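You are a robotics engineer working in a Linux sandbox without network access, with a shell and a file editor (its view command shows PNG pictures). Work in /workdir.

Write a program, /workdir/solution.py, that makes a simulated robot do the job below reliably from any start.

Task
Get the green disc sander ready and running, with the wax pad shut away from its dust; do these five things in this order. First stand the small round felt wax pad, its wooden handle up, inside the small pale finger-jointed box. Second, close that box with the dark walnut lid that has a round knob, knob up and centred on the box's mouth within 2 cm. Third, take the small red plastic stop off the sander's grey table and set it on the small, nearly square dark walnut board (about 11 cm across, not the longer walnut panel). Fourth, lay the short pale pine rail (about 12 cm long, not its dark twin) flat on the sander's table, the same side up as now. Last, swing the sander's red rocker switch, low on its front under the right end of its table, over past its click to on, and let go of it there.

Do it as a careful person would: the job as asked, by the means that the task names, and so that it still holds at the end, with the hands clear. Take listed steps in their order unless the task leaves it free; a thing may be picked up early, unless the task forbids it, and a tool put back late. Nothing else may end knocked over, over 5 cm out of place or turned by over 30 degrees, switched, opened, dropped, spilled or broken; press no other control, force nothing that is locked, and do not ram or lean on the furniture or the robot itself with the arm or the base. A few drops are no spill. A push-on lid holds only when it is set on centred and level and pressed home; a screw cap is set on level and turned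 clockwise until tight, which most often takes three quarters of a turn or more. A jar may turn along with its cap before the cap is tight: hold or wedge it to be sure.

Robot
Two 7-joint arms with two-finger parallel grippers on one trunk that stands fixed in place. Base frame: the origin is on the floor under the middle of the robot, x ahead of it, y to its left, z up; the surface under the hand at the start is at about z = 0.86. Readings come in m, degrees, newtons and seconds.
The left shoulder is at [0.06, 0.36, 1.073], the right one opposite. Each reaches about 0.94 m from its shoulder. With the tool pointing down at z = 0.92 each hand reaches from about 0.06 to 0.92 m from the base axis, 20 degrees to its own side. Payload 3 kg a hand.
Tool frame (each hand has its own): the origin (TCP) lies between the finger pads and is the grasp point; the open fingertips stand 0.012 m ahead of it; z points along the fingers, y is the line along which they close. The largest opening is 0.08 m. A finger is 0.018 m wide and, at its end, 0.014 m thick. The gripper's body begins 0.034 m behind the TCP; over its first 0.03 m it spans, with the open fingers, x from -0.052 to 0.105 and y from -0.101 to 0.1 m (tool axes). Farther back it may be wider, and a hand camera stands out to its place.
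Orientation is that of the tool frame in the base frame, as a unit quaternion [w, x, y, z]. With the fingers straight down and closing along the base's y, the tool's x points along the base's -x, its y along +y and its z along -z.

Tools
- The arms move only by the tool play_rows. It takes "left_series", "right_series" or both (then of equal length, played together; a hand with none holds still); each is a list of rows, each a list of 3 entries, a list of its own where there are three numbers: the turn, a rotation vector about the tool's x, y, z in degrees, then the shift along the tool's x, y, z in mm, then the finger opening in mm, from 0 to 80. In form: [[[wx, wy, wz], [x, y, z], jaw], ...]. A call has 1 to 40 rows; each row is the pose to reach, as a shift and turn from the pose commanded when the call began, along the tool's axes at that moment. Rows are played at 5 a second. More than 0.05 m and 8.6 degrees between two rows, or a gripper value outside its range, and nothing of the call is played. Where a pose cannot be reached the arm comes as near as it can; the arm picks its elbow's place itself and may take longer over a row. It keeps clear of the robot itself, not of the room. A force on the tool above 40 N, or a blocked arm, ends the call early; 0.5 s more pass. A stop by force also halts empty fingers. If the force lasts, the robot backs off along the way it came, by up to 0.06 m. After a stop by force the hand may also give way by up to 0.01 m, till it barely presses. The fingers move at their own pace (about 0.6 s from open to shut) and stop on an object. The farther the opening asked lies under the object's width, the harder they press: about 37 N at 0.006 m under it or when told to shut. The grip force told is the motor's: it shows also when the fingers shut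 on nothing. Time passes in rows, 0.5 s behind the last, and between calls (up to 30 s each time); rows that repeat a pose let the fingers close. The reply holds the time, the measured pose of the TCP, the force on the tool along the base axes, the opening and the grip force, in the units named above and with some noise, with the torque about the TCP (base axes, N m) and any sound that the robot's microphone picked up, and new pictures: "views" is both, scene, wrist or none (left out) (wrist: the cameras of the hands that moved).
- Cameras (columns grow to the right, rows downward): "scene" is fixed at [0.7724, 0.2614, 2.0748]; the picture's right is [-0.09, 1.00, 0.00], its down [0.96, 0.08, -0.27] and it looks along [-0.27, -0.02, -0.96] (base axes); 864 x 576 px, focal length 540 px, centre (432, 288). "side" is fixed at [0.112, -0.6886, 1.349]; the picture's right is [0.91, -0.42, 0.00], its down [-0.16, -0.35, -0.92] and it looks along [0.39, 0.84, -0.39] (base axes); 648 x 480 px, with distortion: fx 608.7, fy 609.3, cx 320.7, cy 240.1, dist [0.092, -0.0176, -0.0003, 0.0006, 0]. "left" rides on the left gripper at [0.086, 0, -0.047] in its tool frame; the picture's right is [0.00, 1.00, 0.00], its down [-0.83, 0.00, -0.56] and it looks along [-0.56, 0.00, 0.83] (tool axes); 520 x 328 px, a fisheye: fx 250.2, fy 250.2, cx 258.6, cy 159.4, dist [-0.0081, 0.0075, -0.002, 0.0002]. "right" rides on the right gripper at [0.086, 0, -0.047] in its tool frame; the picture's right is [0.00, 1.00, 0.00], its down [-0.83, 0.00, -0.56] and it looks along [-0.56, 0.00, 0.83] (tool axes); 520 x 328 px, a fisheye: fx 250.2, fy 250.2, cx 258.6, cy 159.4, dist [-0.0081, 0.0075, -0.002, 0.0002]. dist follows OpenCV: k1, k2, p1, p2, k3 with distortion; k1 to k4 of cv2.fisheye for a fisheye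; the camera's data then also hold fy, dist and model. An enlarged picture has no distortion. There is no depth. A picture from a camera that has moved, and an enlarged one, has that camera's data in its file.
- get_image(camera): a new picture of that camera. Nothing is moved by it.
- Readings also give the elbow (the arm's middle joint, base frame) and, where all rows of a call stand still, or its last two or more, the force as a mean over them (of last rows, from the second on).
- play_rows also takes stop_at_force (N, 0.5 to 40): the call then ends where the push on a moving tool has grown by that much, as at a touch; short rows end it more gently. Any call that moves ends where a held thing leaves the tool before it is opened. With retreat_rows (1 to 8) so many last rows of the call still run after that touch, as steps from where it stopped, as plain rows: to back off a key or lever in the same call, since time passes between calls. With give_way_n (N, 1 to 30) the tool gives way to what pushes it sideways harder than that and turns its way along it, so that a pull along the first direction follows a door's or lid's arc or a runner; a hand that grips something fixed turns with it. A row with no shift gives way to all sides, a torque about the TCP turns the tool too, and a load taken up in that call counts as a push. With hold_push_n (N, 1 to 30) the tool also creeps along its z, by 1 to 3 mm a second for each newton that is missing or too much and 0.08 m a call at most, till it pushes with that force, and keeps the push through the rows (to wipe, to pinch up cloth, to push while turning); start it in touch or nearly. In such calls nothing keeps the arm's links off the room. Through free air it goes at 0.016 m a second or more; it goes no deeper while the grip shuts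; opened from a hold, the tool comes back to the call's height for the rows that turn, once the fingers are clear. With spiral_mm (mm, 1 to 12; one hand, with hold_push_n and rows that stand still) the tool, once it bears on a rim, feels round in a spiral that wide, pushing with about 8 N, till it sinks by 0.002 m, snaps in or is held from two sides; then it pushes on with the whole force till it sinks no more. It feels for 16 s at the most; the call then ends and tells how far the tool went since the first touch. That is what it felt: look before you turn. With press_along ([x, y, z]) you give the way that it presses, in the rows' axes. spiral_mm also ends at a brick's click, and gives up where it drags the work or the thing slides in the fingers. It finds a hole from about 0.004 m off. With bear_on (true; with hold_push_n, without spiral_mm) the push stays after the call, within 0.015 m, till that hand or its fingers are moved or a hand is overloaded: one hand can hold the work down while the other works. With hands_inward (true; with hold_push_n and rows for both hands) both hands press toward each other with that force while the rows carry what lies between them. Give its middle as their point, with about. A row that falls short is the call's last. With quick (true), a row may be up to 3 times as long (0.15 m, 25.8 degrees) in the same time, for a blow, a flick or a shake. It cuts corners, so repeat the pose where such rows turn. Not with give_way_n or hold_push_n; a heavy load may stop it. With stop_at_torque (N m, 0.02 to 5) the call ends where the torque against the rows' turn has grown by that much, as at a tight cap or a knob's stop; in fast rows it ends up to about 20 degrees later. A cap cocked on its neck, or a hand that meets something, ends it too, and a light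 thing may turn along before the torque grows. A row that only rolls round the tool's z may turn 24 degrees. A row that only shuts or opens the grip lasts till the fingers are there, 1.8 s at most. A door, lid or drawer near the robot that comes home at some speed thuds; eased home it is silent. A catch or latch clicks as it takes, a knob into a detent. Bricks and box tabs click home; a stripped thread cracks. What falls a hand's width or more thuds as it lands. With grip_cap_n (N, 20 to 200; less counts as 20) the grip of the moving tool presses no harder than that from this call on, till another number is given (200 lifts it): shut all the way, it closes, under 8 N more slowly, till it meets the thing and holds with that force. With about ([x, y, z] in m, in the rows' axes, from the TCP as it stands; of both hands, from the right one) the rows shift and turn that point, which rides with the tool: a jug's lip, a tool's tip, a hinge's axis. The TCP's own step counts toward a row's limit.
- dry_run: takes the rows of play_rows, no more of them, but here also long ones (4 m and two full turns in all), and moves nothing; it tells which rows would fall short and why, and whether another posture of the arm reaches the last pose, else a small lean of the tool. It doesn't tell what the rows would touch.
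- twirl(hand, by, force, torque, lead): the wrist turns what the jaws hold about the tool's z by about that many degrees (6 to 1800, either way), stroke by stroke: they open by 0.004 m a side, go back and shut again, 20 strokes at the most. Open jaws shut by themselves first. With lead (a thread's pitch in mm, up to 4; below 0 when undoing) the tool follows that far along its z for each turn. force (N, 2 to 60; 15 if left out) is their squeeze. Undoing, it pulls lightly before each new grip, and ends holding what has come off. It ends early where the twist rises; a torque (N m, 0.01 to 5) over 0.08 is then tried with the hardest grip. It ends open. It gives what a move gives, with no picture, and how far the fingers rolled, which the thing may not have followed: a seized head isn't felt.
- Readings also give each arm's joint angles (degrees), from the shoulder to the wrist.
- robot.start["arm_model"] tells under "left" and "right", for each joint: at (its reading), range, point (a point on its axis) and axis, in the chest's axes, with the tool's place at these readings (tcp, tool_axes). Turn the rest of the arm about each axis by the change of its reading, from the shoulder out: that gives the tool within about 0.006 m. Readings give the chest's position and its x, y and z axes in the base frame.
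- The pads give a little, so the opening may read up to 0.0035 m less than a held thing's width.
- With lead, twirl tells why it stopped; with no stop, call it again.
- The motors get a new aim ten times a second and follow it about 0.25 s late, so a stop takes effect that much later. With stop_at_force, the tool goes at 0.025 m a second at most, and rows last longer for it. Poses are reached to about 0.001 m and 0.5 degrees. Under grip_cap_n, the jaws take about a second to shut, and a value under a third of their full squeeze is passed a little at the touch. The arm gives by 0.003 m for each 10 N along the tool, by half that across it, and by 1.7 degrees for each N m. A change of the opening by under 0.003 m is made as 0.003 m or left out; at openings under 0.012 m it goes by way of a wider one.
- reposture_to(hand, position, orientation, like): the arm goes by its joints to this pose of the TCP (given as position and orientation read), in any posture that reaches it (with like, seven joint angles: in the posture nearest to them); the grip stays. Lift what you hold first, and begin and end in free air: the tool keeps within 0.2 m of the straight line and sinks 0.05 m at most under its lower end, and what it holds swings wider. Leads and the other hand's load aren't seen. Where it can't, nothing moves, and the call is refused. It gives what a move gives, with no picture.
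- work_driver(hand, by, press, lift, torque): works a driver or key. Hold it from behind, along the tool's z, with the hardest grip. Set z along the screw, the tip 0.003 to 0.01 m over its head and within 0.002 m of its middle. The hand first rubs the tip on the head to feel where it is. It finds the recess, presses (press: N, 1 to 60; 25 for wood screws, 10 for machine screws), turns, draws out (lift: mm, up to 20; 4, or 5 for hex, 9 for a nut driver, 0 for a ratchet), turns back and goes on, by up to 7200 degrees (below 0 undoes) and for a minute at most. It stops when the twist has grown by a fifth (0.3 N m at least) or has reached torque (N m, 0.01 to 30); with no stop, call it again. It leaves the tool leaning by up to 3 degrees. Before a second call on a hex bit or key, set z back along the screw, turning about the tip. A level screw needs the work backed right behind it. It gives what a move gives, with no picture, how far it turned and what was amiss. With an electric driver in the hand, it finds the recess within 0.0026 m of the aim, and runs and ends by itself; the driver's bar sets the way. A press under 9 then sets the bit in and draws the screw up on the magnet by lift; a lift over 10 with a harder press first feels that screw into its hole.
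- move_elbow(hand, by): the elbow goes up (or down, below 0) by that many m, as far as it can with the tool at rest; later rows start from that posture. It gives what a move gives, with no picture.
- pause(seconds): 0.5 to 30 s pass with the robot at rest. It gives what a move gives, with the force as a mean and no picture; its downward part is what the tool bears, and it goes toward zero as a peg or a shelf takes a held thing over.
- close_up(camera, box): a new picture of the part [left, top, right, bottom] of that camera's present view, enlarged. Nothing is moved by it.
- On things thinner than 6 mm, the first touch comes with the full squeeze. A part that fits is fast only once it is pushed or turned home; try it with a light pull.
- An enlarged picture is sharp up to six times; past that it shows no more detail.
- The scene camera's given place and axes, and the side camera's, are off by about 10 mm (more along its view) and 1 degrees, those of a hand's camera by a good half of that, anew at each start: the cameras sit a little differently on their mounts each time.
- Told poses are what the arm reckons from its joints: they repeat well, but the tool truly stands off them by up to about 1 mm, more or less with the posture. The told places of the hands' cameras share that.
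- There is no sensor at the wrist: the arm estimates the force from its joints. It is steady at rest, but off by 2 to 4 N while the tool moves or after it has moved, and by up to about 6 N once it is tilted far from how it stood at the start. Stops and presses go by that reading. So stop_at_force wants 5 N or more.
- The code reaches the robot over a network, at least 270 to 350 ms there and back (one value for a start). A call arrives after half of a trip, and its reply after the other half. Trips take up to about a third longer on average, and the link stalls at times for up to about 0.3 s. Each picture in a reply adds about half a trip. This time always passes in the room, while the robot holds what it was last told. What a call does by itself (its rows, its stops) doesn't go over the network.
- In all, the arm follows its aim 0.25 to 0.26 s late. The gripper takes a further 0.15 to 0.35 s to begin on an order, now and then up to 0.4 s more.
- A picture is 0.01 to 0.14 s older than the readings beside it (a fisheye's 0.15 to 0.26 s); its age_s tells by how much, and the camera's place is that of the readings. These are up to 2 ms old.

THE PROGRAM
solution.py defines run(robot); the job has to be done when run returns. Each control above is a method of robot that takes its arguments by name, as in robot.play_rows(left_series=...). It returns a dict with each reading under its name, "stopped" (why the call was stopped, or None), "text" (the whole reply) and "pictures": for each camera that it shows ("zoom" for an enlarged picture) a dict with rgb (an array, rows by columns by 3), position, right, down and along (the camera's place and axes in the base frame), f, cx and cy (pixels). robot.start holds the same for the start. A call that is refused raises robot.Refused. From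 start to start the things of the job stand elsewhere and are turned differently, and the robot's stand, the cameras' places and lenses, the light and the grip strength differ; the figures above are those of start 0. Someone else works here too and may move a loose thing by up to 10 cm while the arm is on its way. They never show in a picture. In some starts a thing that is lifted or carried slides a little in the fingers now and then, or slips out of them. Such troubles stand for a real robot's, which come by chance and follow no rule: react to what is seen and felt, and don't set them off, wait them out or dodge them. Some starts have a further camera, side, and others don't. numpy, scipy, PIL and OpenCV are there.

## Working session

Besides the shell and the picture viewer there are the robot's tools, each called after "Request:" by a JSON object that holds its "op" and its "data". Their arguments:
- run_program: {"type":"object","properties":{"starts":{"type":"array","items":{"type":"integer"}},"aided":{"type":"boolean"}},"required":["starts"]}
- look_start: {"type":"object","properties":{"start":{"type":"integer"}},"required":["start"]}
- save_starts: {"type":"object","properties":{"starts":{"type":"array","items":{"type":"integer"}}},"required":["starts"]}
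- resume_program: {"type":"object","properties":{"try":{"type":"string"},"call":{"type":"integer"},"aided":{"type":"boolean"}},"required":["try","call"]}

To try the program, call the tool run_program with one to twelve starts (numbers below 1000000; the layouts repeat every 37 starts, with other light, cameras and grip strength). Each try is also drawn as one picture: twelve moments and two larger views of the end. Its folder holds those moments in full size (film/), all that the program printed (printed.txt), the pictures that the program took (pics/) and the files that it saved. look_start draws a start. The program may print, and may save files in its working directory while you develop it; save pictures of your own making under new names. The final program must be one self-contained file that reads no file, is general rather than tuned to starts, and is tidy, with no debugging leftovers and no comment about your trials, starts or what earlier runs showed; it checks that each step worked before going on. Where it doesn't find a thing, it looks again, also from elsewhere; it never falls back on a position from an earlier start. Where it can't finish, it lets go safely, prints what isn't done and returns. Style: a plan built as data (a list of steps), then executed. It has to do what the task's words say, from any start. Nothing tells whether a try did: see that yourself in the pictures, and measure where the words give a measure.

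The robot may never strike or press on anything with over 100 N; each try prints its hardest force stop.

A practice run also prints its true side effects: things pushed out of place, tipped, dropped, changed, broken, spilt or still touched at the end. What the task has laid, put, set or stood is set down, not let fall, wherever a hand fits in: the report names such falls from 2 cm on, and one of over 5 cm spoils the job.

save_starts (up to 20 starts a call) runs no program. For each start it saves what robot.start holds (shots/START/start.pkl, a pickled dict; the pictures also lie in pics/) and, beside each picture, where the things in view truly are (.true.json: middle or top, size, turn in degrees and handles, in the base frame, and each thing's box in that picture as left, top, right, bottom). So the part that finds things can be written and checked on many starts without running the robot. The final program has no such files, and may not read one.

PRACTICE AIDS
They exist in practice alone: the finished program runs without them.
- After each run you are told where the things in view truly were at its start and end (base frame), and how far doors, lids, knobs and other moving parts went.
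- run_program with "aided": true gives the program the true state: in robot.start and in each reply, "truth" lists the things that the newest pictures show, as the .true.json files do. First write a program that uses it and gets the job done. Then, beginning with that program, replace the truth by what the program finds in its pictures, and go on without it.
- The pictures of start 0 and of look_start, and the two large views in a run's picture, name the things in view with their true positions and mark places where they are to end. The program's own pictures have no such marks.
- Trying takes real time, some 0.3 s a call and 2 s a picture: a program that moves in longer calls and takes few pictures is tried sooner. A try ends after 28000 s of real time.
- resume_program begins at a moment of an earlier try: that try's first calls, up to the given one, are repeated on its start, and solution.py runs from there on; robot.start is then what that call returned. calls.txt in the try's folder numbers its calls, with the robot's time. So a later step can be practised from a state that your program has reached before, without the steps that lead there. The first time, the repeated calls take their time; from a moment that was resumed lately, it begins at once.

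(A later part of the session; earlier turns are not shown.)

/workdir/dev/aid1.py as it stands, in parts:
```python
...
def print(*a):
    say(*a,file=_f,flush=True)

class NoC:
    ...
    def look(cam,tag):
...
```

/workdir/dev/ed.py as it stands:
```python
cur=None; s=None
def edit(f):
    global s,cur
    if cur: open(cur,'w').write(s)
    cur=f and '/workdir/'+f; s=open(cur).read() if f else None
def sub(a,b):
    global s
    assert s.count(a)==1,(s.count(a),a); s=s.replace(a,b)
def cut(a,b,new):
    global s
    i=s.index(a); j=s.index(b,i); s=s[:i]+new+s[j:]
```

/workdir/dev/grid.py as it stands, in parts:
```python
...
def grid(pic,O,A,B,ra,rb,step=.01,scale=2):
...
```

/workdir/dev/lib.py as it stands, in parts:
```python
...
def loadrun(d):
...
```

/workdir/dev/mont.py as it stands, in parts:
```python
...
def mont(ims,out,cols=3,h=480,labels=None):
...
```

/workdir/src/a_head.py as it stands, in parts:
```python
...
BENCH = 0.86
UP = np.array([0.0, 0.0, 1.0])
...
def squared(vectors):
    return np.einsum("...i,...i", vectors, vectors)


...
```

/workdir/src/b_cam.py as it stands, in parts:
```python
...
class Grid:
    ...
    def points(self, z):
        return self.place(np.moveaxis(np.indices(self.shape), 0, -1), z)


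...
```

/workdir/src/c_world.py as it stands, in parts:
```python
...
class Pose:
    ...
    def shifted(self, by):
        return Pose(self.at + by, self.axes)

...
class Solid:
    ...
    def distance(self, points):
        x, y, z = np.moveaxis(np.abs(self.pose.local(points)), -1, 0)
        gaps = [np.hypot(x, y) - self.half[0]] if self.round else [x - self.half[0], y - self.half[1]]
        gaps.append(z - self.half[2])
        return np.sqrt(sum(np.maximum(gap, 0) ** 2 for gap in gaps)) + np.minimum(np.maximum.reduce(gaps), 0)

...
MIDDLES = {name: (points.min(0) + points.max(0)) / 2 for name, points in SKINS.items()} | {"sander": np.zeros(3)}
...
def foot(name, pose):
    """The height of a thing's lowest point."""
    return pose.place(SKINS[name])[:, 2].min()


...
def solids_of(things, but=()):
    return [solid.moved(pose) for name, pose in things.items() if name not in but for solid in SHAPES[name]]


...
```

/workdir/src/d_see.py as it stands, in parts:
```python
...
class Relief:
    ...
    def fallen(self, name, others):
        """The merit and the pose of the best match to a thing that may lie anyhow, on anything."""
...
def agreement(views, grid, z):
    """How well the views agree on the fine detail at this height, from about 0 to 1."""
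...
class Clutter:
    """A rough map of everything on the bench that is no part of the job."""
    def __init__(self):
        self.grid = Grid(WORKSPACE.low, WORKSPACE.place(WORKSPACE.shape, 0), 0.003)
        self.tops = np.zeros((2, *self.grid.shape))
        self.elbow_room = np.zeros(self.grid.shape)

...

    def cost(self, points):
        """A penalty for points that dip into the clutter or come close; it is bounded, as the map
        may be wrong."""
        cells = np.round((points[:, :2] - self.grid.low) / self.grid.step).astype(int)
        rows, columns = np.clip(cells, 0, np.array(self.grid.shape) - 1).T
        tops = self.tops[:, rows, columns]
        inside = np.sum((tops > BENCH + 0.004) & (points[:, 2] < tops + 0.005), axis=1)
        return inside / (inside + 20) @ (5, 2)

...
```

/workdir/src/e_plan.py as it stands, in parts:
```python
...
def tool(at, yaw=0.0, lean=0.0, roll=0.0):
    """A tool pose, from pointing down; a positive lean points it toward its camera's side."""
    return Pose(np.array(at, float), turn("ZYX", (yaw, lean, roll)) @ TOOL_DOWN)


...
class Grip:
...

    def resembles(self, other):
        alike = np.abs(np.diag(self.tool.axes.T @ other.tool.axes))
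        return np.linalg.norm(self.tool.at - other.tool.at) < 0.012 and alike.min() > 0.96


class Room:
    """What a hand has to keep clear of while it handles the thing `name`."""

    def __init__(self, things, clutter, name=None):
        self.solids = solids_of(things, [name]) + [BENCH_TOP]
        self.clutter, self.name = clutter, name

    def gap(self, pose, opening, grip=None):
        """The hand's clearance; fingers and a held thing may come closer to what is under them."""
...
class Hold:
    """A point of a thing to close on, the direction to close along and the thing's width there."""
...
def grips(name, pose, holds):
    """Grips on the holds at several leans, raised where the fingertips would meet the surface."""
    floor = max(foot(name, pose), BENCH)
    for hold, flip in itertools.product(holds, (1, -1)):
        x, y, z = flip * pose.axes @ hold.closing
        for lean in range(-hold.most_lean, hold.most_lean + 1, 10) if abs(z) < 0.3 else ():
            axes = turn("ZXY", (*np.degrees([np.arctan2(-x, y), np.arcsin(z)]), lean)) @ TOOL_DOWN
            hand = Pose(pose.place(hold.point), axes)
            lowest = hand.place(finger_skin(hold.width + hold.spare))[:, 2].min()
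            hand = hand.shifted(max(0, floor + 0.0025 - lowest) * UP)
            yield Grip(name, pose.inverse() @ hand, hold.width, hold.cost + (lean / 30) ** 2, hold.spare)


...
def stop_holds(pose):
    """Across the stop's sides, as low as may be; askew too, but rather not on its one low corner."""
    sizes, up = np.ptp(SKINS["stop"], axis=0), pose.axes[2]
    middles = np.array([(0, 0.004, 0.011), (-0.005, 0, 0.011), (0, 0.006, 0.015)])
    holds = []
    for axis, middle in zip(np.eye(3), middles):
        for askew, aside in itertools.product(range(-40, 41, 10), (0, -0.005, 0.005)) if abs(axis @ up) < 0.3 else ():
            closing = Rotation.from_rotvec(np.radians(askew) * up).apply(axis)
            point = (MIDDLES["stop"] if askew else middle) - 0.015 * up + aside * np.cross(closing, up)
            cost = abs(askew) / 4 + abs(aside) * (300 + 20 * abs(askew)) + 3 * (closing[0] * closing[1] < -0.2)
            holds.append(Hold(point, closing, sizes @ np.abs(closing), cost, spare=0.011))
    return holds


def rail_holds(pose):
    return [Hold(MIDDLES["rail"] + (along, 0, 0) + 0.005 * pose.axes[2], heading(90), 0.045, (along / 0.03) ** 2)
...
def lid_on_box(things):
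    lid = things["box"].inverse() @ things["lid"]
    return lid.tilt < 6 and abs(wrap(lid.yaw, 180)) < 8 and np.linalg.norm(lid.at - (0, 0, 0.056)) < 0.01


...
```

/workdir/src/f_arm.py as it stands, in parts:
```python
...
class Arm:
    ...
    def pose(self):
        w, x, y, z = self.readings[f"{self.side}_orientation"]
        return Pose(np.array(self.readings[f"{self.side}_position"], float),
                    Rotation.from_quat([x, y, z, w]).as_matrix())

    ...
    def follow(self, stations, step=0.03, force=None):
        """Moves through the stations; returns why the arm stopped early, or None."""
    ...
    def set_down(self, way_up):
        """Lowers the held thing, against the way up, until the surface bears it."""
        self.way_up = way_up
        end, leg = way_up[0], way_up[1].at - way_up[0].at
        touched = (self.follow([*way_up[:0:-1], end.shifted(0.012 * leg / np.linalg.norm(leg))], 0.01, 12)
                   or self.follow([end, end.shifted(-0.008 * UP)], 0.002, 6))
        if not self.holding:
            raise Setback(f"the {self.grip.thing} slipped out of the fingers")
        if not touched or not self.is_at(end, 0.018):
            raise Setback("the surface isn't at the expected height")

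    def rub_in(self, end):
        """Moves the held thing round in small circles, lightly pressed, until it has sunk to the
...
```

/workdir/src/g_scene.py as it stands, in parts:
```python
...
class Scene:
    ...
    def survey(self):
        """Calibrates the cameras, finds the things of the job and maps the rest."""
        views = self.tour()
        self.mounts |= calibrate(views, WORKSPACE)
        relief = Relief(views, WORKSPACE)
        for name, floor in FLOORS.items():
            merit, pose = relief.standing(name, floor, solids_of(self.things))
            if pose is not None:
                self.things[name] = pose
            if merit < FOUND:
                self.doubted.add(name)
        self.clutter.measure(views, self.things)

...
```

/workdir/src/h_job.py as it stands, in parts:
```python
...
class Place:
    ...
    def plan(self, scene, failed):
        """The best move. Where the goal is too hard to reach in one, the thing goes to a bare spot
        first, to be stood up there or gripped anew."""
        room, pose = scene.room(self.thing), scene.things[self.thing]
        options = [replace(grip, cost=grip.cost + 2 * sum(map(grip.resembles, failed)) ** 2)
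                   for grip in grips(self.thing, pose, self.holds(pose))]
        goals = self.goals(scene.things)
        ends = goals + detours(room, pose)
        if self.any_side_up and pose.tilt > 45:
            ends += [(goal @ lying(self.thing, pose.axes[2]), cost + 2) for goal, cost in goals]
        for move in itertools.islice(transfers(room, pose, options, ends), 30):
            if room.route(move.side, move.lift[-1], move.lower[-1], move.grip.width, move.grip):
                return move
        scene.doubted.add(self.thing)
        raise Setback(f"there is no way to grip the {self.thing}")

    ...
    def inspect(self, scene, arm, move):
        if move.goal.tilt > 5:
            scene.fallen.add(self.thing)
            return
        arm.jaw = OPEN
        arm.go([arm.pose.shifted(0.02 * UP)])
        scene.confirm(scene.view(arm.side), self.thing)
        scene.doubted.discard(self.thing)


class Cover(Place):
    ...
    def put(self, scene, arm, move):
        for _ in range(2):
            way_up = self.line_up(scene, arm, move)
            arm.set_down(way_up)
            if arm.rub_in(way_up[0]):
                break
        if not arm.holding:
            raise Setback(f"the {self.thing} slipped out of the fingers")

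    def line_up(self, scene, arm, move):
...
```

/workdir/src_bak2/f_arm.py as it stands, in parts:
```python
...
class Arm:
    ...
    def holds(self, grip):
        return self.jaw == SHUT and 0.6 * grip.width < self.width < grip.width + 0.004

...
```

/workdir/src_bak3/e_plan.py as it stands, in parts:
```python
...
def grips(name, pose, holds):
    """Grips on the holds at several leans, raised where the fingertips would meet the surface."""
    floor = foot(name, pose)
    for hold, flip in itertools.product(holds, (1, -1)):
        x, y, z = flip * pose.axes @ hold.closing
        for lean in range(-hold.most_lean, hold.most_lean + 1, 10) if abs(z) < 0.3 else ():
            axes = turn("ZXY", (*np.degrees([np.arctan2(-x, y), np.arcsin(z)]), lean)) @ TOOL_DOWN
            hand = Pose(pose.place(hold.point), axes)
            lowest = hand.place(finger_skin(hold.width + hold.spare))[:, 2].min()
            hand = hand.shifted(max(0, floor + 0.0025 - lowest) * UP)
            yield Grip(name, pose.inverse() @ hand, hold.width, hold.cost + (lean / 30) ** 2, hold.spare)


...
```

Request:
{"op": "run_program", "data": {"starts": [48,49,50,51,52,53], "aided": true}}

```text
start 48: the program ran to its end; ended at 510 s after 187 calls; force stops 0; side effects: wax pad tipped; wax pad was dropped, not set down; felt wax pad was let fall 9 cm into its place; picture: runs/027_start48/film.png
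truly, at the start (base frame, m): felt wax pad middle [0.712, 0.066, 0.885], turned -119.0 degrees; finger-jointed box top [0.75, -0.14, 0.865], turned -90.0 degrees; walnut box lid middle [0.415, -0.034, 0.877], turned -90.0 degrees; box mouth top [0.75, -0.14, 0.916], turned -90.0 degrees; red rail stop middle [0.825, 0.091, 0.985], turned 110.0 degrees; walnut blank middle [0.835, 0.286, 0.868], turned 86.0 degrees; pegged pine rail middle [0.594, 0.271, 0.871], turned -161.0 degrees; sander table top [0.796, 0.09, 0.97], turned -90.0 degrees; sander switch middle [0.843, -0.031, 0.908], turned to -11.0 degrees (shut -11.0, open 11.0); pegged walnut rail middle [0.652, 0.165, 0.871], turned 7.0 degrees; wax tin lid middle [0.62, 0.01, 0.883], turned -80.0 degrees; carver power button middle [0.605, -0.278, 0.911], slid to -0.0 (shut 0.0, open 0.002); oil dish middle [0.61, 0.38, 0.875], turned -82.0 degrees; wax tin middle [0.62, 0.01, 0.872], turned -80.0 degrees; head down button middle [0.582, -0.322, 0.911], slid to -0.0 (shut 0.0, open 0.002); sanding disc middle [0.854, 0.09, 0.985], turned to 0.0 degrees (shut 0.0, open 360.0)
truly, at the end (base frame, m): felt wax pad middle [0.736, -0.024, 0.88], turned -104.0 degrees; finger-jointed box top [0.75, -0.14, 0.865], turned -90.0 degrees; walnut box lid middle [0.415, -0.034, 0.877], turned -90.0 degrees; box mouth top [0.75, -0.14, 0.916], turned -90.0 degrees; red rail stop middle [0.825, 0.091, 0.985], turned 110.0 degrees; walnut blank middle [0.835, 0.286, 0.868], turned 86.0 degrees; pegged pine rail middle [0.594, 0.271, 0.871], turned -161.0 degrees; sander table top [0.796, 0.09, 0.97], turned -90.0 degrees; sander switch middle [0.843, -0.031, 0.908], turned to -11.0 degrees (shut -11.0, open 11.0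); gantry return button middle [0.582, -0.404, 0.911], slid to -0.0 (shut 0.0, open 0.002)
truly, parts that move: sander switch turns from -11 (shut) to 11 (open) degrees: -11 at the start, -11 to -11 on the way, -11 at the end; carver power button slides from 0 (shut) to 2 (open) mm: -0 at the start, -0 to -0 on the way, -0 at the end; head down button slides from 0 (shut) to 2 (open) mm: -0 at the start, -0 to -0 on the way, -0 at the end; sanding disc turns from 0 (shut) to 360 (open) degrees: 0 at the start, 0 to 0 on the way, 0 at the end; head up button slides from 0 (shut) to 2 (open) mm: -0 at the start, -0 to -0 on the way, -0 at the end; carriage back button slides from 0 (shut) to 2 (open) mm: -0 at the start, -0 to -0 on the way, -0 at the end; gantry away button slides from 0 (shut) to 2 (open) mm: -0 at the start, -0 to -0 on the way, -0 at the end; carriage forward button slides from 0 (shut) to 2 (open) mm: -0 at the start, -0 to -0 on the way, -0 at the end
stand the wax pad in the box: the right arm lost the pad
stand the wax pad in the box: there is no way to grip the pad
stand the wax pad in the box: there is no way to grip the pad
stand the wax pad in the box: there is no way to grip the pad
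stand the wax pad in the box: there is no way to grip the pad
stand the wax pad in the box: there is no way to grip the pad
stand the wax pad in the box: there is no way to grip the pad
stand the wax pad in the box: there is no way to grip the pad
stand the wax pad in the box: there is no way to grip the pad
stand the wax pad in the box: there is no way to grip the pad
Not done: stand the wax pad in the box
Not done: close the box with its lid
Not done: set the stop on the walnut board
Not done: lay the pine rail on the sander's table
Not done: switch the sander on

start 49: the program ran to its end; ended at 732 s after 311 calls; force stops 0; side effects: red stop was dropped, not set down; red rail stop was let fall 9 cm into its place; picture: runs/027_start49/film.png
truly, at the start (base frame, m): felt wax pad middle [0.43, 0.171, 0.885], turned 170.0 degrees; finger-jointed box top [0.7, 0.01, 0.865], turned -90.0 degrees; walnut box lid middle [0.401, -0.13, 0.877], turned -90.0 degrees; box mouth top [0.7, 0.01, 0.916], turned -90.0 degrees; red rail stop middle [0.768, 0.312, 0.985], turned 69.0 degrees; walnut blank middle [0.806, 0.47, 0.868], turned 3.0 degrees; pegged pine rail middle [0.61, 0.44, 0.871], turned 179.0 degrees; sander table top [0.746, 0.24, 0.97], turned -90.0 degrees; sander switch middle [0.793, 0.119, 0.908], turned to -11.0 degrees (shut -11.0, open 11.0); carver power button middle [0.555, -0.128, 0.911], slid to -0.0 (shut 0.0, open 0.002); pegged walnut rail middle [0.602, 0.315, 0.871], turned 7.0 degrees; head up button middle [0.575, -0.172, 0.911], slid to -0.0 (shut 0.0, open 0.002); head down button middle [0.532, -0.172, 0.911], slid to -0.0 (shut 0.0, open 0.002); carriage forward button middle [0.575, -0.213, 0.911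], slid to -0.0 (shut 0.0, open 0.002); carriage back button middle [0.532, -0.213, 0.911], slid to -0.0 (shut 0.0, open 0.002); wax tin lid middle [0.57, 0.16, 0.883], turned -80.0 degrees
truly, at the end (base frame, m): felt wax pad middle [0.701, 0.011, 0.89], turned 142.0 degrees; walnut box lid middle [0.7, 0.001, 0.935], turned -92.0 degrees; box mouth top [0.702, 0.012, 0.916], turned -92.0 degrees; red rail stop middle [0.708, 0.369, 0.871], turned 31.0 degrees; walnut blank middle [0.806, 0.47, 0.868], turned 3.0 degrees; pegged pine rail middle [0.61, 0.44, 0.871], turned 179.0 degrees; sander table top [0.746, 0.24, 0.97], turned -90.0 degrees; sander switch middle [0.793, 0.119, 0.908], turned to -11.0 degrees (shut -11.0, open 11.0); oil dish middle [0.56, 0.53, 0.875], turned -82.0 degrees; sanding block middle [0.575, 0.635, 0.875], turned -19.0 degrees
truly, parts that move: sander switch turns from -11 (shut) to 11 (open) degrees: -11 at the start, -11 to -11 on the way, -11 at the end; carver power button slides from 0 (shut) to 2 (open) mm: -0 at the start, -0 to -0 on the way, -0 at the end; head up button slides from 0 (shut) to 2 (open) mm: -0 at the start, -0 to -0 on the way, -0 at the end; head down button slides from 0 (shut) to 2 (open) mm: -0 at the start, -0 to -0 on the way, -0 at the end; carriage forward button slides from 0 (shut) to 2 (open) mm: -0 at the start, -0 to -0 on the way, -0 at the end; carriage back button slides from 0 (shut) to 2 (open) mm: -0 at the start, -0 to -0 on the way, -0 at the end; gantry away button slides from 0 (shut) to 2 (open) mm: -0 at the start, -0 to -0 on the way, -0 at the end; gantry return button slides from 0 (shut) to 2 (open) mm: -0 at the start, -0 to -0 on the way, -0 at the end
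stand the wax pad in the box: the left arm lost the pad
Done: stand the wax pad in the box
close the box with its lid: the right arm lost the lid
Done: close the box with its lid
set the stop on the walnut board: the left arm lost the stop
set the stop on the walnut board: there is no way to grip the stop
set the stop on the walnut board: there is no way to grip the stop
set the stop on the walnut board: there is no way to grip the stop
set the stop on the walnut board: there is no way to grip the stop
set the stop on the walnut board: there is no way to grip the stop
set the stop on the walnut board: there is no way to grip the stop
set the stop on the walnut board: there is no way to grip the stop
set the stop on the walnut board: the surface isn't at the expected height
set the stop on the walnut board: there is no way to grip the stop
Not done: set the stop on the walnut board
Not done: lay the pine rail on the sander's table
Not done: switch the sander on

start 50: the program ran to its end; ended at 554 s after 228 calls; force stops 0; side effects: red stop was dropped, not set down; picture: runs/027_start50/film.png
truly, at the start (base frame, m): felt wax pad middle [0.494, 0.126, 0.885], turned 122.0 degrees; finger-jointed box top [0.7, 0.11, 0.865], turned -90.0 degrees; walnut box lid middle [0.381, 0.254, 0.877], turned -90.0 degrees; box mouth top [0.7, 0.11, 0.916], turned -90.0 degrees; red rail stop middle [0.78, 0.422, 0.985], turned 123.0 degrees; walnut blank middle [0.822, 0.597, 0.868], turned 15.0 degrees; pegged pine rail middle [0.609, 0.498, 0.871], turned -177.0 degrees; sander table top [0.746, 0.34, 0.97], turned -90.0 degrees; sander switch middle [0.793, 0.219, 0.908], turned to -11.0 degrees (shut -11.0, open 11.0); carver power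 button middle [0.555, -0.028, 0.911], slid to -0.0 (shut 0.0, open 0.002); head down button middle [0.532, -0.072, 0.911], slid to -0.0 (shut 0.0, open 0.002); head up button middle [0.575, -0.072, 0.911], slid to -0.0 (shut 0.0, open 0.002); carriage back button middle [0.532, -0.113, 0.911], slid to -0.0 (shut 0.0, open 0.002); carriage forward button middle [0.575, -0.113, 0.911], slid to -0.0 (shut 0.0, open 0.002); gantry return button middle [0.532, -0.154, 0.911], slid to -0.0 (shut 0.0, open 0.002); gantry away button middle [0.575, -0.154, 0.911], slid to -0.0 (shut 0.0, open 0.002)
truly, at the end (base frame, m): felt wax pad middle [0.702, 0.108, 0.89], turned 116.0 degrees; walnut box lid middle [0.701, 0.109, 0.933], turned -90.0 degrees; box mouth top [0.702, 0.109, 0.916], turned -90.0 degrees; red rail stop middle [0.923, 0.505, 0.875], turned 105.0 degrees; walnut blank middle [0.822, 0.597, 0.868], turned 15.0 degrees; pegged pine rail middle [0.609, 0.498, 0.871], turned -177.0 degrees; sander table top [0.746, 0.34, 0.97], turned -90.0 degrees; sander switch middle [0.793, 0.219, 0.908], turned to -11.0 degrees (shut -11.0, open 11.0); oil dish middle [0.56, 0.63, 0.875], turned -82.0 degrees
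truly, parts that move: sander switch turns from -11 (shut) to 11 (open) degrees: -11 at the start, -11 to -11 on the way, -11 at the end; carver power button slides from 0 (shut) to 2 (open) mm: -0 at the start, -0 to -0 on the way, -0 at the end; head down button slides from 0 (shut) to 2 (open) mm: -0 at the start, -0 to -0 on the way, -0 at the end; head up button slides from 0 (shut) to 2 (open) mm: -0 at the start, -0 to -0 on the way, -0 at the end; carriage back button slides from 0 (shut) to 2 (open) mm: -0 at the start, -0 to -0 on the way, -0 at the end; carriage forward button slides from 0 (shut) to 2 (open) mm: -0 at the start, -0 to -0 on the way, -0 at the end; gantry return button slides from 0 (shut) to 2 (open) mm: -0 at the start, -0 to -0 on the way, -0 at the end; gantry away button slides from 0 (shut) to 2 (open) mm: -0 at the start, -0 to -0 on the way, -0 at the end
stand the wax pad in the box: the left arm lost the pad
Done: stand the wax pad in the box
close the box with its lid: the left arm lost the lid
Done: close the box with its lid
set the stop on the walnut board: the left arm lost the stop
set the stop on the walnut board: the stop may not be where it was
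set the stop on the walnut board: there is no way to grip the stop
set the stop on the walnut board: there is no way to grip the stop
set the stop on the walnut board: there is no way to grip the stop
set the stop on the walnut board: there is no way to grip the stop
set the stop on the walnut board: there is no way to grip the stop
set the stop on the walnut board: there is no way to grip the stop
set the stop on the walnut board: there is no way to grip the stop
set the stop on the walnut board: there is no way to grip the stop
Not done: set the stop on the walnut board
Not done: lay the pine rail on the sander's table
Not done: switch the sander on

start 51: the program ran to its end; ended at 666 s after 265 calls; force stops 0; side effects: none; picture: runs/027_start51/film.png
truly, at the start (base frame, m): felt wax pad middle [0.727, 0.014, 0.885], turned 39.0 degrees; finger-jointed box top [0.75, -0.14, 0.865], turned -90.0 degrees; walnut box lid middle [0.4, -0.195, 0.877], turned -90.0 degrees; box mouth top [0.75, -0.14, 0.916], turned -90.0 degrees; red rail stop middle [0.81, 0.12, 0.985], turned -145.0 degrees; walnut blank middle [0.861, 0.312, 0.868], turned -105.0 degrees; pegged pine rail middle [0.678, 0.296, 0.871], turned -180.0 degrees; sander table top [0.796, 0.09, 0.97], turned -90.0 degrees; sander switch middle [0.843, -0.031, 0.908], turned to -11.0 degrees (shut -11.0, open 11.0); oil dish middle [0.61, 0.38, 0.875], turned -82.0 degrees; pegged walnut rail middle [0.652, 0.165, 0.871], turned 7.0 degrees; sanding disc middle [0.854, 0.09, 0.985], turned to 0.0 degrees (shut 0.0, open 360.0); sanding block middle [0.625, 0.485, 0.875], turned -19.0 degrees; oil brush middle [0.728, 0.45, 0.868], turned 85.0 degrees; carver power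 button middle [0.605, -0.278, 0.911], slid to -0.0 (shut 0.0, open 0.002); head down button middle [0.582, -0.322, 0.911], slid to -0.0 (shut 0.0, open 0.002)
truly, at the end (base frame, m): felt wax pad middle [0.75, -0.141, 0.89], turned 10.0 degrees; walnut box lid middle [0.75, -0.14, 0.933], turned -90.0 degrees; box mouth top [0.75, -0.14, 0.916], turned -90.0 degrees; red rail stop middle [0.86, 0.311, 0.891], turned -106.0 degrees; walnut blank middle [0.861, 0.312, 0.868], turned -105.0 degrees; pegged pine rail middle [0.794, 0.127, 0.981], turned 111.0 degrees; sander table top [0.796, 0.09, 0.97], turned -90.0 degrees; sander switch middle [0.843, -0.031, 0.908], turned to 10.9 degrees (shut -11.0, open 11.0); gantry return button middle [0.582, -0.404, 0.911], slid to -0.0 (shut 0.0, open 0.002)
truly, parts that move: sander switch turns from -11 (shut) to 11 (open) degrees: -11 at the start, -11 to 10.9 on the way, 10.9 at the end; sanding disc turns from 0 (shut) to 360 (open) degrees: 0 at the start, 0 to 20418.1 on the way, 20418.1 at the end; carver power button slides from 0 (shut) to 2 (open) mm: -0 at the start, -0 to -0 on the way, -0 at the end; head down button slides from 0 (shut) to 2 (open) mm: -0 at the start, -0 to -0 on the way, -0 at the end; head up button slides from 0 (shut) to 2 (open) mm: -0 at the start, -0 to -0 on the way, -0 at the end; carriage back button slides from 0 (shut) to 2 (open) mm: -0 at the start, -0 to -0 on the way, -0 at the end; gantry away button slides from 0 (shut) to 2 (open) mm: -0 at the start, -0 to -0 on the way, -0 at the end; carriage forward button slides from 0 (shut) to 2 (open) mm: -0 at the start, -0 to -0 on the way, -0 at the end
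stand the wax pad in the box: the pad may not be where it was
stand the wax pad in the box: the right arm lost the pad
stand the wax pad in the box: the pad may not be where it was
Done: stand the wax pad in the box
close the box with its lid: the right arm lost the lid
Done: close the box with its lid
set the stop on the walnut board: the stop may not be where it was
set the stop on the walnut board: the left arm lost the stop
Done: set the stop on the walnut board
lay the pine rail on the sander's table: the left arm lost the rail
Done: lay the pine rail on the sander's table
Done: switch the sander on

start 52: the program ran to its end; ended at 865 s after 390 calls; force stops 0; side effects: none; picture: runs/027_start52/film.png
truly, at the start (base frame, m): felt wax pad middle [0.33, 0.126, 0.885], turned -154.0 degrees; finger-jointed box top [0.7, 0.11, 0.865], turned -90.0 degrees; walnut box lid middle [0.433, 0.018, 0.877], turned -90.0 degrees; box mouth top [0.7, 0.11, 0.916], turned -90.0 degrees; red rail stop middle [0.764, 0.376, 0.985], turned 126.0 degrees; walnut blank middle [0.802, 0.574, 0.868], turned -129.0 degrees; pegged pine rail middle [0.433, 0.467, 0.871], turned 54.0 degrees; sander table top [0.746, 0.34, 0.97], turned -90.0 degrees; sander switch middle [0.793, 0.219, 0.908], turned to -11.0 degrees (shut -11.0, open 11.0); carver power button middle [0.555, -0.028, 0.911], slid to -0.0 (shut 0.0, open 0.002); head up button middle [0.575, -0.072, 0.911], slid to -0.0 (shut 0.0, open 0.002); head down button middle [0.532, -0.072, 0.911], slid to -0.0 (shut 0.0, open 0.002); carriage forward button middle [0.575, -0.113, 0.911], slid to -0.0 (shut 0.0, open 0.002); carriage back button middle [0.532, -0.113, 0.911], slid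 to -0.0 (shut 0.0, open 0.002); gantry away button middle [0.575, -0.154, 0.911], slid to -0.0 (shut 0.0, open 0.002); gantry return button middle [0.532, -0.154, 0.911], slid to -0.0 (shut 0.0, open 0.002)
truly, at the end (base frame, m): felt wax pad middle [0.7, 0.107, 0.89], turned 174.0 degrees; walnut box lid middle [0.7, 0.108, 0.933], turned -90.0 degrees; box mouth top [0.701, 0.107, 0.916], turned -90.0 degrees; red rail stop middle [0.802, 0.574, 0.891], turned 96.0 degrees; walnut blank middle [0.802, 0.574, 0.868], turned -129.0 degrees; pegged pine rail middle [0.733, 0.381, 0.981], turned 98.0 degrees; sander table top [0.746, 0.34, 0.97], turned -90.0 degrees; sander switch middle [0.793, 0.219, 0.908], turned to 10.9 degrees (shut -11.0, open 11.0); oil dish middle [0.56, 0.63, 0.875], turned -82.0 degrees
truly, parts that move: sander switch turns from -11 (shut) to 11 (open) degrees: -11 at the start, -11 to 10.9 on the way, 10.9 at the end; carver power button slides from 0 (shut) to 2 (open) mm: -0 at the start, -0 to -0 on the way, -0 at the end; head up button slides from 0 (shut) to 2 (open) mm: -0 at the start, -0 to -0 on the way, -0 at the end; head down button slides from 0 (shut) to 2 (open) mm: -0 at the start, -0 to -0 on the way, -0 at the end; carriage forward button slides from 0 (shut) to 2 (open) mm: -0 at the start, -0 to -0 on the way, -0 at the end; carriage back button slides from 0 (shut) to 2 (open) mm: -0 at the start, -0 to -0 on the way, -0 at the end; gantry away button slides from 0 (shut) to 2 (open) mm: -0 at the start, -0 to -0 on the way, -0 at the end; gantry return button slides from 0 (shut) to 2 (open) mm: -0 at the start, -0 to -0 on the way, -0 at the end
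stand the wax pad in the box: the left arm lost the pad
stand the wax pad in the box: the fingers missed the pad
stand the wax pad in the box: the pad slipped out of the fingers
Done: stand the wax pad in the box
close the box with its lid: the left arm stopped in row 8 (left hand): the held thing left the tool
close the box with its lid: the left arm lost the lid
Done: close the box with its lid
set the stop on the walnut board: the left arm stopped in row 6 (left hand): the held thing left the tool
set the stop on the walnut board: the left arm lost the stop
Done: set the stop on the walnut board
lay the pine rail on the sander's table: the left arm lost the rail
lay the pine rail on the sander's table: the fingers were stopped short of the rail
lay the pine rail on the sander's table: the fingers were stopped short of the rail
lay the pine rail on the sander's table: the fingers were stopped short of the rail
lay the pine rail on the sander's table: the fingers were stopped short of the rail
lay the pine rail on the sander's table: the fingers were stopped short of the rail
Done: lay the pine rail on the sander's table
Done: switch the sander on

start 53: the program ran to its end; ended at 526 s after 233 calls; force stops 0; side effects: none; picture: runs/027_start53/film.png
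truly, at the start (base frame, m): felt wax pad middle [0.482, 0.129, 0.885], turned 56.0 degrees; finger-jointed box top [0.7, 0.11, 0.865], turned -90.0 degrees; walnut box lid middle [0.377, 0.155, 0.877], turned -90.0 degrees; box mouth top [0.7, 0.11, 0.916], turned -90.0 degrees; red rail stop middle [0.727, 0.393, 0.985], turned -171.0 degrees; walnut blank middle [0.855, 0.591, 0.868], turned 93.0 degrees; pegged pine rail middle [0.731, 0.511, 0.871], turned 115.0 degrees; sander table top [0.746, 0.34, 0.97], turned -90.0 degrees; sander switch middle [0.793, 0.219, 0.908], turned to -11.0 degrees (shut -11.0, open 11.0); carver power button middle [0.555, -0.028, 0.911], slid to -0.0 (shut 0.0, open 0.002); head down button middle [0.532, -0.072, 0.911], slid to -0.0 (shut 0.0, open 0.002); head up button middle [0.575, -0.072, 0.911], slid to -0.0 (shut 0.0, open 0.002); carriage back button middle [0.532, -0.113, 0.911], slid to -0.0 (shut 0.0, open 0.002); carriage forward button middle [0.575, -0.113, 0.911], slid to -0.0 (shut 0.0, open 0.002); gantry return button middle [0.532, -0.154, 0.911], slid to -0.0 (shut 0.0, open 0.002); gantry away button middle [0.575, -0.154, 0.911], slid to -0.0 (shut 0.0, open 0.002)
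truly, at the end (base frame, m): felt wax pad middle [0.702, 0.109, 0.89], turned 60.0 degrees; walnut box lid middle [0.7, 0.11, 0.933], turned -91.0 degrees; box mouth top [0.701, 0.109, 0.916], turned -91.0 degrees; red rail stop middle [0.857, 0.592, 0.891], turned -177.0 degrees; walnut blank middle [0.855, 0.591, 0.868], turned 93.0 degrees; pegged pine rail middle [0.742, 0.375, 0.981], turned -76.0 degrees; sander table top [0.746, 0.34, 0.97], turned -90.0 degrees; sander switch middle [0.793, 0.219, 0.908], turned to 10.9 degrees (shut -11.0, open 11.0); oil dish middle [0.56, 0.63, 0.875], turned -82.0 degrees
truly, parts that move: sander switch turns from -11 (shut) to 11 (open) degrees: -11 at the start, -11 to 10.9 on the way, 10.9 at the end; carver power button slides from 0 (shut) to 2 (open) mm: -0 at the start, -0 to -0 on the way, -0 at the end; head down button slides from 0 (shut) to 2 (open) mm: -0 at the start, -0 to -0 on the way, -0 at the end; head up button slides from 0 (shut) to 2 (open) mm: -0 at the start, -0 to -0 on the way, -0 at the end; carriage back button slides from 0 (shut) to 2 (open) mm: -0 at the start, -0 to -0 on the way, -0 at the end; carriage forward button slides from 0 (shut) to 2 (open) mm: -0 at the start, -0 to -0 on the way, -0 at the end; gantry return button slides from 0 (shut) to 2 (open) mm: -0 at the start, -0 to -0 on the way, -0 at the end; gantry away button slides from 0 (shut) to 2 (open) mm: -0 at the start, -0 to -0 on the way, -0 at the end
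stand the wax pad in the box: the left arm lost the pad
Done: stand the wax pad in the box
close the box with its lid: the left arm lost the lid
Done: close the box with its lid
set the stop on the walnut board: the left arm lost the stop
Done: set the stop on the walnut board
lay the pine rail on the sander's table: the left arm lost the rail
Done: lay the pine rail on the sander's table
Done: switch the sander on
```

```bash
cd /workdir; cat src/[a-y]_*.py > solution.py; python3 dev/sum.py 027 | grep -v "raised the .* lost the" | cut -c1-130
```

```text
== 027_start48 min merit (0.62, 'pad') max err 1.2 end t 509.5
    HOOK drop pad plain [0.6609, -0.0362, 0.9865]
    fallen pad 0.5 [0.0, 0.1, 0.4] y0.2 tilt104/105 6 2
    plan raised there is no way to grip the pad t 138.9
    fallen pad 0.65 [0.2, -0.1, -0.2] y0.2 tilt104/105 6 2
    plan raised there is no way to grip the pad t 182.6
    fallen pad 0.66 [0.6, -0.2, -0.0] y0.4 tilt104/105 6 2
    plan raised there is no way to grip the pad t 227.1
    fallen pad 0.65 [0.6, 0.0, 0.2] y0.5 tilt104/105 6 2
    plan raised there is no way to grip the pad t 271.9
    fallen pad 0.66 [0.6, -0.0, -0.5] y0.0 tilt104/105 6 2
    plan raised there is no way to grip the pad t 316.6
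    fallen pad 0.67 [0.4, -0.4, -0.1] y0.3 tilt104/105 6 2
    plan raised there is no way to grip the pad t 361.2
    fallen pad 0.66 [0.8, -0.2, -0.4] y0.0 tilt104/105 6 2
    plan raised there is no way to grip the pad t 406.2
    fallen pad 0.67 [0.8, -0.0, -0.0] y0.1 tilt104/105 6 2
    plan raised there is no way to grip the pad t 451.2
    fallen pad 0.67 [0.8, -0.3, 0.4] y0.4 tilt104/105 6 2
    plan raised there is no way to grip the pad t 495.7
== 027_start49 min merit (0.54, 'pad') max err 1.1 end t 732.3
    HOOK drop pad plain [0.6985, 0.0091, 0.9775]
    fallen pad 0.6 [-1.0, -0.3, -0.3] y-0.2 tilt104/105 6 2
    plan pad left 16.8 [ -1. -20.   0.] [-20.  56.   0.] w 28 final False tilt 28 12.5 t 151.6
    fallen pad 0.6 [-0.3, -0.9, 0.5] y-0.4 tilt0/0 6 2
    HOOK drop lid plain [0.6696, -0.012, 0.988]
    fallen lid 0.64 [-1.1, 0.4, -1.2] y-0.2 tilt20/20 6 2
    rubbed False 1.3
    rubbed False 1.5
    shows after_lid lid 0.43 5.7 [-0.4, 8.7, -2.0] y1.9 tilt0/2
    HOOK drop stop plain [0.7722, 0.3669, 1.0069]
    fallen stop 0.58 [0.7, -1.3, 0.2] y0.9 tilt130/129 6 5
    plan raised there is no way to grip the stop t 431.2
    fallen stop 0.54 [0.8, -1.1, -2.1] y5.2 tilt139/129 6 5
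    plan raised there is no way to grip the stop t 457.7
    fallen stop 0.57 [-0.1, -1.2, -0.5] y3.6 tilt130/129 6 5
    plan raised there is no way to grip the stop t 484.9
    fallen stop 0.59 [-0.7, -0.7, -0.5] y2.5 tilt130/129 6 5
    plan raised there is no way to grip the stop t 511.4
    fallen stop 0.56 [-0.0, -0.5, -1.9] y2.8 tilt133/129 6 5
    plan raised there is no way to grip the stop t 538.7
    fallen stop 0.56 [-0.7, -0.9, -1.0] y3.7 tilt131/129 6 5
    plan raised there is no way to grip the stop t 565.8
    fallen stop 0.55 [0.3, -1.1, -3.1] y3.1 tilt137/129 6 5
    plan raised there is no way to grip the stop t 593.3
    fallen stop 0.53 [1.0, 0.3, -8.5] y2.7 tilt153/129 6 5
    plan stop left 16.8 [-74. -20.   0.] [-47. -20.   0.] w 43 final True tilt 153 1.1 t 620.5
    inhand [-0.4, -0.5, -7.7] y4.4 tilt153/128 0.0398
    down [ 0.2  0.4 -7.2] t 652.5
    inhand [0.2, -0.1, -8.8] y4.6 tilt153/128 0.0398
    deliver raised the surface isn't at the expected height t 670.4
    standing board 0.63 [-0.4, -0.2, 0.0] y-0.5 tilt0/0 5
    fallen stop 0.58 [-1.2, -0.6, -0.8] y2.3 tilt131/129 6 6
    plan raised there is no way to grip the stop t 715.0
== 027_start50 min merit (0.58, 'pad') max err 1.1 end t 553.7
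    HOOK drop pad plain [0.5815, 0.1192, 0.9787]
    fallen pad 0.56 [0.0, -1.0, 0.6] y0.4 tilt0/0 6 2
    HOOK drop lid plain [0.5922, 0.1645, 0.9813]
    fallen lid 0.66 [-0.7, 0.1, -0.8] y-0.1 tilt16/16 6 2
    down [ 0.9 -0.1  3.1] t 235.6
    plan stop left 10.2 [-50. -30.   0.] [-20. -30.  -0.] w 33 final True tilt 0 2.2 t 246.1
    HOOK drop stop plain [0.8067, 0.5733, 0.9704]
    fallen stop 0.64 [-2.0, -2.2, -0.1] y0.0 tilt0/0 6 5
    plan stop left 18.3 [115.  30.   0.] [125.  30.   0.] w 37 final True tilt 0 0.9 t 300.3
    shows hover_stop stop 0.01 7.1 [-58.0, -8.2, -0.1] y-10.0 tilt0/0
    pick raised the stop may not be where it was t 315.1
    standing stop 0.66 [-1.3, -0.7, -0.1] y0.3 tilt0/0 5
    plan raised there is no way to grip the stop t 341.4
    standing stop 0.64 [-1.8, -1.1, -0.1] y-0.6 tilt0/0 5
    plan raised there is no way to grip the stop t 369.6
    standing stop 0.67 [-1.4, -1.0, -0.1] y-0.7 tilt0/0 5
    plan raised there is no way to grip the stop t 398.4
    standing stop 0.65 [-1.6, -1.5, -0.1] y-0.2 tilt0/0 5
    plan raised there is no way to grip the stop t 427.2
    standing stop 0.68 [-1.8, -1.0, -0.1] y1.0 tilt0/0 5
    plan raised there is no way to grip the stop t 455.9
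    standing stop 0.67 [-1.9, -1.2, -0.1] y-0.1 tilt0/0 5
    plan raised there is no way to grip the stop t 484.5
    standing stop 0.64 [-1.7, -1.2, -0.1] y-0.5 tilt0/0 5
    plan raised there is no way to grip the stop t 513.4
    standing stop 0.68 [-1.8, -1.0, -0.1] y0.1 tilt0/0 5
    plan raised there is no way to grip the stop t 542.3
== 027_start51 min merit (0.59, 'pad') max err 1.3 end t 665.8
    pick raised the pad may not be where it was t 95.2
    standing pad 0.64 [-0.3, -0.7, 0.0] y-0.2 tilt0/0 6
    HOOK drop pad plain [0.7098, 0.0135, 1.0146]
    fallen pad 0.64 [-0.7, -1.1, -0.5] y0.2 tilt0/0 6 2
    plan pad right 9.7 [180.  20.   0.] [161.  20.   0.] w 28 final True tilt 0 2.9 t 221.6
    shows hover_pad pad 0.24 0.9 [-0.7, -1.1, -0.5] y0.2 tilt0/0
    pick raised the pad may not be where it was t 236.2
    standing pad 0.62 [-0.4, -0.7, -0.5] y0.1 tilt0/0 6
    plan pad right 9.7 [180.  20.   0.] [150.  20.   0.] w 28 final True tilt 0 2.8 t 284.2
    HOOK drop lid plain [0.6009, -0.1655, 0.9811]
    fallen lid 0.72 [-0.5, -0.4, -0.9] y-0.2 tilt0/0 6 2
    TRUTH moved red rail stop [-24. -52.   0.] 0 t 419.8
    shows hover_stop stop 0.01 11.5 [24.8, 51.0, 0.0] y4.8 tilt0/0
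    pick raised the stop may not be where it was t 419.8
    standing stop 0.5 [0.7, 1.0, -0.0] y4.9 tilt0/0 5
    fallen stop 0.56 [0.5, -0.9, -3.5] y0.3 tilt0/0 5 3
    HOOK drop stop plain [0.7713, 0.1426, 1.026]
    fallen stop 0.54 [0.9, -0.4, -1.7] y2.2 tilt0/0 6 4
    shows after_stop stop 0.55 5.3 [0.9, -0.0, 0.0] y0.7 tilt0/0
    plan rail left 8.0 [0. 0. 0.] [-0.  0.  0.] w 45 final False tilt 0 4.1 t 544.9
    HOOK drop rail plain [0.5689, 0.2696, 0.9561]
    fallen rail 0.69 [0.9, -0.2, -0.5] y0.2 tilt0/0 6 3
== 027_start52 min merit (0.56, 'pad') max err 1.2 end t 865.1
    HOOK drop pad plain [0.3868, 0.1241, 0.9791]
    fallen pad 0.57 [-0.8, 0.3, -0.4] y-0.3 tilt0/0 6 2
    pick raised the fingers missed the pad t 147.2
    standing pad 0.58 [-1.4, 0.7, -0.4] y-0.5 tilt0/0 6
    stop: stopped in row 8 (left hand): the held thing left the tool; the commanded p 12 [0.6992, 0.1107, 0.9307] [-1.9, 0.6, 0.3]
    down [ 0.1  0.5 26.7] t 188.0
    deliver raised the pad slipped out of the fingers t 192.4
    standing box 0.69 [-1.0, 0.2, 0.0] y0.0 tilt0/0 6
    fallen pad 0.67 [-1.5, 0.2, 0.2] y-0.1 tilt0/0 6 2
    stop: stopped in row 8 (left hand): the held thing left the tool; the commanded p None [0.4323, 0.0177, 0.9569] [-1.5, 0.7, -2
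    line_up raised the left arm stopped in row 8 (left hand): the held thing left the tool t 283.2
    deliver raised the left arm stopped in row 8 (left hand): the held thing left the tool t 286.7
    fallen lid 0.65 [-1.4, 0.4, -0.4] y0.4 tilt0/0 6 2
    HOOK drop lid plain [0.4839, 0.033, 0.9729]
    fallen lid 0.62 [-0.9, -0.1, -0.1] y-0.4 tilt0/0 6 2
    down [0.2 0.1 2.7] t 373.7
    plan stop left 13.2 [-163.   30.    0.] [106.  30.   0.] w 40 final True tilt 0 3.6 t 384.5
    TRUTH moved red rail stop [5. 0. 0.] 1 t 404.6
    stop: stopped in row 6 (left hand): the held thing left the tool; the commanded p None [0.7478, 0.3696, 1.0237] [0.6, 0.2, -2.
    deliver raised the left arm stopped in row 6 (left hand): the held thing left the tool t 410.0
    SHORT left hand out of reach, approached as far as the arm can: row 21 (row 21: joint 1 at its end (1 is at the shoulder); sho
    fallen stop 0.52 [-1.1, -0.8, -0.3] y-0.8 tilt0/0 5 3
    HOOK drop stop plain [0.7614, 0.4207, 1.0466]
    fallen stop 0.52 [-1.6, 0.5, -0.4] y0.3 tilt0/0 6 3
    HOOK drop rail plain [0.5925, 0.4552, 0.9935]
    fallen rail 0.67 [-0.7, 0.6, 0.1] y-0.2 tilt0/0 6 3
    stop: stopped in row 9 (left hand): the force on the tool changed by as much as w 12 [0.5059, 0.4004, 0.8935] [-2.0, 1.1, -1.3
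    pick raised the fingers were stopped short of the rail t 605.4
    standing rail 0.71 [-1.2, 0.4, 0.1] y-0.5 tilt0/0 6
    stop: stopped in row 9 (left hand): the force on the tool changed by as much as w 12 [0.5055, 0.3989, 0.8933] [-0.7, -1.7, 1.4
    pick raised the fingers were stopped short of the rail t 642.6
    standing rail 0.72 [-0.8, 0.4, 0.1] y-0.3 tilt0/0 6
    stop: stopped in row 8 (left hand): the force on the tool changed by as much as w 12 [0.5063, 0.3998, 0.8936] [-1.7, 0.7, 0.6]
    pick raised the fingers were stopped short of the rail t 684.0
    standing rail 0.7 [-0.9, 0.2, 0.1] y-0.3 tilt0/0 6
    stop: stopped in row 9 (left hand): the force on the tool changed by as much as w 12 [0.5062, 0.4001, 0.8937] [-3.5, 0.3, 2.4]
    pick raised the fingers were stopped short of the rail t 723.2
    standing rail 0.7 [-1.3, 0.5, 0.1] y-0.2 tilt0/0 6
    stop: stopped in row 8 (left hand): the force on the tool changed by as much as w 12 [0.512, 0.4184, 0.8966] [0.5, 1.5, 0.1] 0
    pick raised the fingers were stopped short of the rail t 764.3
    standing rail 0.71 [-1.1, 0.4, 0.1] y-0.4 tilt0/0 6
    plan rail left 8.7 [70. 30. -0.] [97. 30.  0.] w 45 final True tilt 0 4.4 t 788.7
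== 027_start53 min merit (0.61, 'pad') max err 2.6 end t 525.8
    HOOK drop pad plain [0.7022, 0.1101, 0.9789]
    fallen pad 0.25 [129.3, -151.5, 51.9] y0.2 tilt104/0 6 1
    fallen pad 0.57 [2.0, -0.0, 0.1] y-0.2 tilt0/0 14 16
    HOOK drop lid plain [0.5531, 0.1325, 0.9803]
    fallen lid 0.67 [1.9, 1.0, 0.0] y-0.3 tilt0/0 6 2
    down [0.7 0.1 2.3] t 314.6
    HOOK drop stop plain [0.7596, 0.4343, 1.0433]
    fallen stop 0.51 [0.6, 1.8, 2.3] y-2.6 tilt4/0 6 5
    plan rail left 9.0 [-65. -10.   0.] [-69. -10.   0.] w 45 final True tilt 0 2.4 t 401.4
    HOOK drop rail plain [0.7291, 0.4406, 1.0309]
    fallen rail 0.7 [1.9, 1.5, 0.2] y0.2 tilt0/180 6 3
```

```bash
cd /workdir; cat > /tmp/e.py <<'E'
exec(open('/workdir/dev/ed.py').read())
edit('src/e_plan.py')
sub("    floor = max(foot(name, pose), BENCH)\n","    floor = foot(name, pose)\n")
cut("    def resembles(self","class Room:",'''    def resemblance(self, other):
        """1 for the same place of the fingers, and more where the hand leans alike as well."""
        _, closing, pointing = np.abs(np.diag(self.tool.axes.T @ other.tool.axes)) > 0.96
        return closing * (np.linalg.norm(self.tool.at - other.tool.at) < 0.012) * (0.7 + 0.3 * pointing)


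''')
sub('''        """1 for the same place of the fingers, and more where the hand leans alike as well."""''','''        """From 0 to 1; the place of the fingers counts more than the lean of the hand."""''')
cut("    for axis, middle in zip(np.eye(3), middles):","    return holds",'''    for axis, middle in zip(np.eye(3), middles):
        if abs(axis @ up) > 0.4:
            continue
        flat = np.cross(up, np.cross(axis, up))
        for askew, aside in itertools.product(range(-40, 41, 10), (0, -0.005, 0.005)):
            closing = Rotation.from_rotvec(np.radians(askew) * up).apply(flat / np.linalg.norm(flat))
            point = (MIDDLES["stop"] if askew else middle) - 0.015 * up + aside * np.cross(closing, up)
            cost = abs(askew) / 4 + abs(aside) * (300 + 20 * abs(askew)) + 3 * (closing[0] * closing[1] < -0.2)
            holds.append(Hold(point, closing, sizes @ np.abs(closing), cost, spare=0.011))
''')
sub("np.linalg.norm(lid.at - (0, 0, 0.056)) < 0.01","np.linalg.norm(lid.at - (0, 0, 0.056)) < 0.008")
edit('src/d_see.py')
cut("        self.tops = np.zeros((2, *self.grid.shape))","    def cost(self, points):",'''        self.heights = np.zeros(self.grid.shape)
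        self.tops, self.elbow_room = np.zeros((2, *self.grid.shape)), np.zeros(self.grid.shape)

    def measure(self, views, things, around=None):
        """Maps the whole bench, or just the part around a point."""
        heights = np.r_[0:0.07:0.005, 0.07:0.28:0.01] if around is None else np.r_[0:0.07:0.005]
        layers = np.array([agreement(views, self.grid, BENCH + height) for height in heights])
        layers[0] = 1.25 * layers[0] + 0.03
        found = np.where(layers.max(0) > 0.3, heights[layers.argmax(0)], 0.03)
        found[layers[0] > np.maximum(0.13, layers.max(0) - 0.15)] = 0
        for solid in solids_of(things):
            found[solid.distance(self.grid.points(solid.pose.at[2])) < 0.012] = 0
        renewed = True if around is None else squared(self.grid.points(around[2]) - around) < 0.11 ** 2
        self.heights = np.where(renewed, ndimage.median_filter(found, 5), self.heights)
        self.tops = BENCH + np.array([ndimage.maximum_filter(self.heights, size) for size in (3, 11)])
        bare = ~ndimage.binary_opening(self.heights > 0.004, np.ones((5, 5)))
        self.elbow_room = ndimage.distance_transform_edt(np.pad(bare, 1))[1:-1, 1:-1] * self.grid.step

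''')
edit('src/g_scene.py')
sub("""                self.things[name] = pose
                self.doubted.discard(name)
""","""                self.things[name] = pose.shifted(max(0, BENCH - foot(name, pose)) * UP)
                if name in self.fallen:
                    self.clutter.measure(relief.views, self.things, pose.at)
                self.doubted.discard(name)
""")
edit('src/f_arm.py')
sub("self.follow([end, end.shifted(-0.008 * UP)], 0.002, 6))","self.follow([end, end.shifted(-0.012 * UP)], 0.002, 6))")
edit('src/h_job.py')
sub("2 * sum(map(grip.resembles, failed)) ** 2","3 * sum(map(grip.resemblance, failed)) ** 2")
sub("""        if move.goal.tilt > 5:
            scene.fallen.add(self.thing)
            return
""","""        \"\"\"Makes sure of the thing's new place, or leaves it in doubt for a closer look.\"\"\"
        if move.goal.tilt > 5:
            scene.fallen.add(self.thing)
        if self.thing in scene.fallen:
            return
""")
sub("""            if arm.rub_in(way_up[0]):
                break
""","""            if arm.rub_in(way_up[0]):
                break
        else:
            scene.fallen.add(self.thing)
""")
edit(None)
E
python3 /tmp/e.py; cat > /tmp/t.py <<'E'
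exec(open('/workdir/dev/lib.py').read())
ims=[]
for d,tag in (('027_start52','locate_rail'),('027_start49','locate_stop'),('027_start53','locate_lid')):
    L=loadrun('/workdir/runs/'+d); V=[l['view'] for l in L if l['tag']=='survey']; th0=L[13]['things']; c=Clutter(); c.measure(V,th0); old=c.tops[0].copy()
    W=[l for l in L if l['tag']==tag][:6]; th=th0|W[-1]['things']; at=th[tag[7:]].at; t=time.time(); c.measure([l['view'] for l in W],th,at); print(time.time()-t)
    v=W[3]['view']; im=v.flat(v.rgb,c.grid,BENCH+.02,89)[0][:,:,::-1]; r,k=((at[:2]-c.grid.low)/c.grid.step).astype(int)
    for tops in (old,c.tops[0]):
        h=cv2.applyColorMap(np.uint8(np.clip((tops-BENCH)/.1,0,1)*255),cv2.COLORMAP_JET); ims.append(cv2.addWeighted(im,.6,h,.4,0)[r-55:r+55,k-55:k+55])
mont(ims[0::2]+ims[1::2],'/workdir/pics/a.png',3,330)
E
python3 /tmp/t.py
```

```text
0.6042556762695312
0.6115546226501465
0.6472642421722412
```

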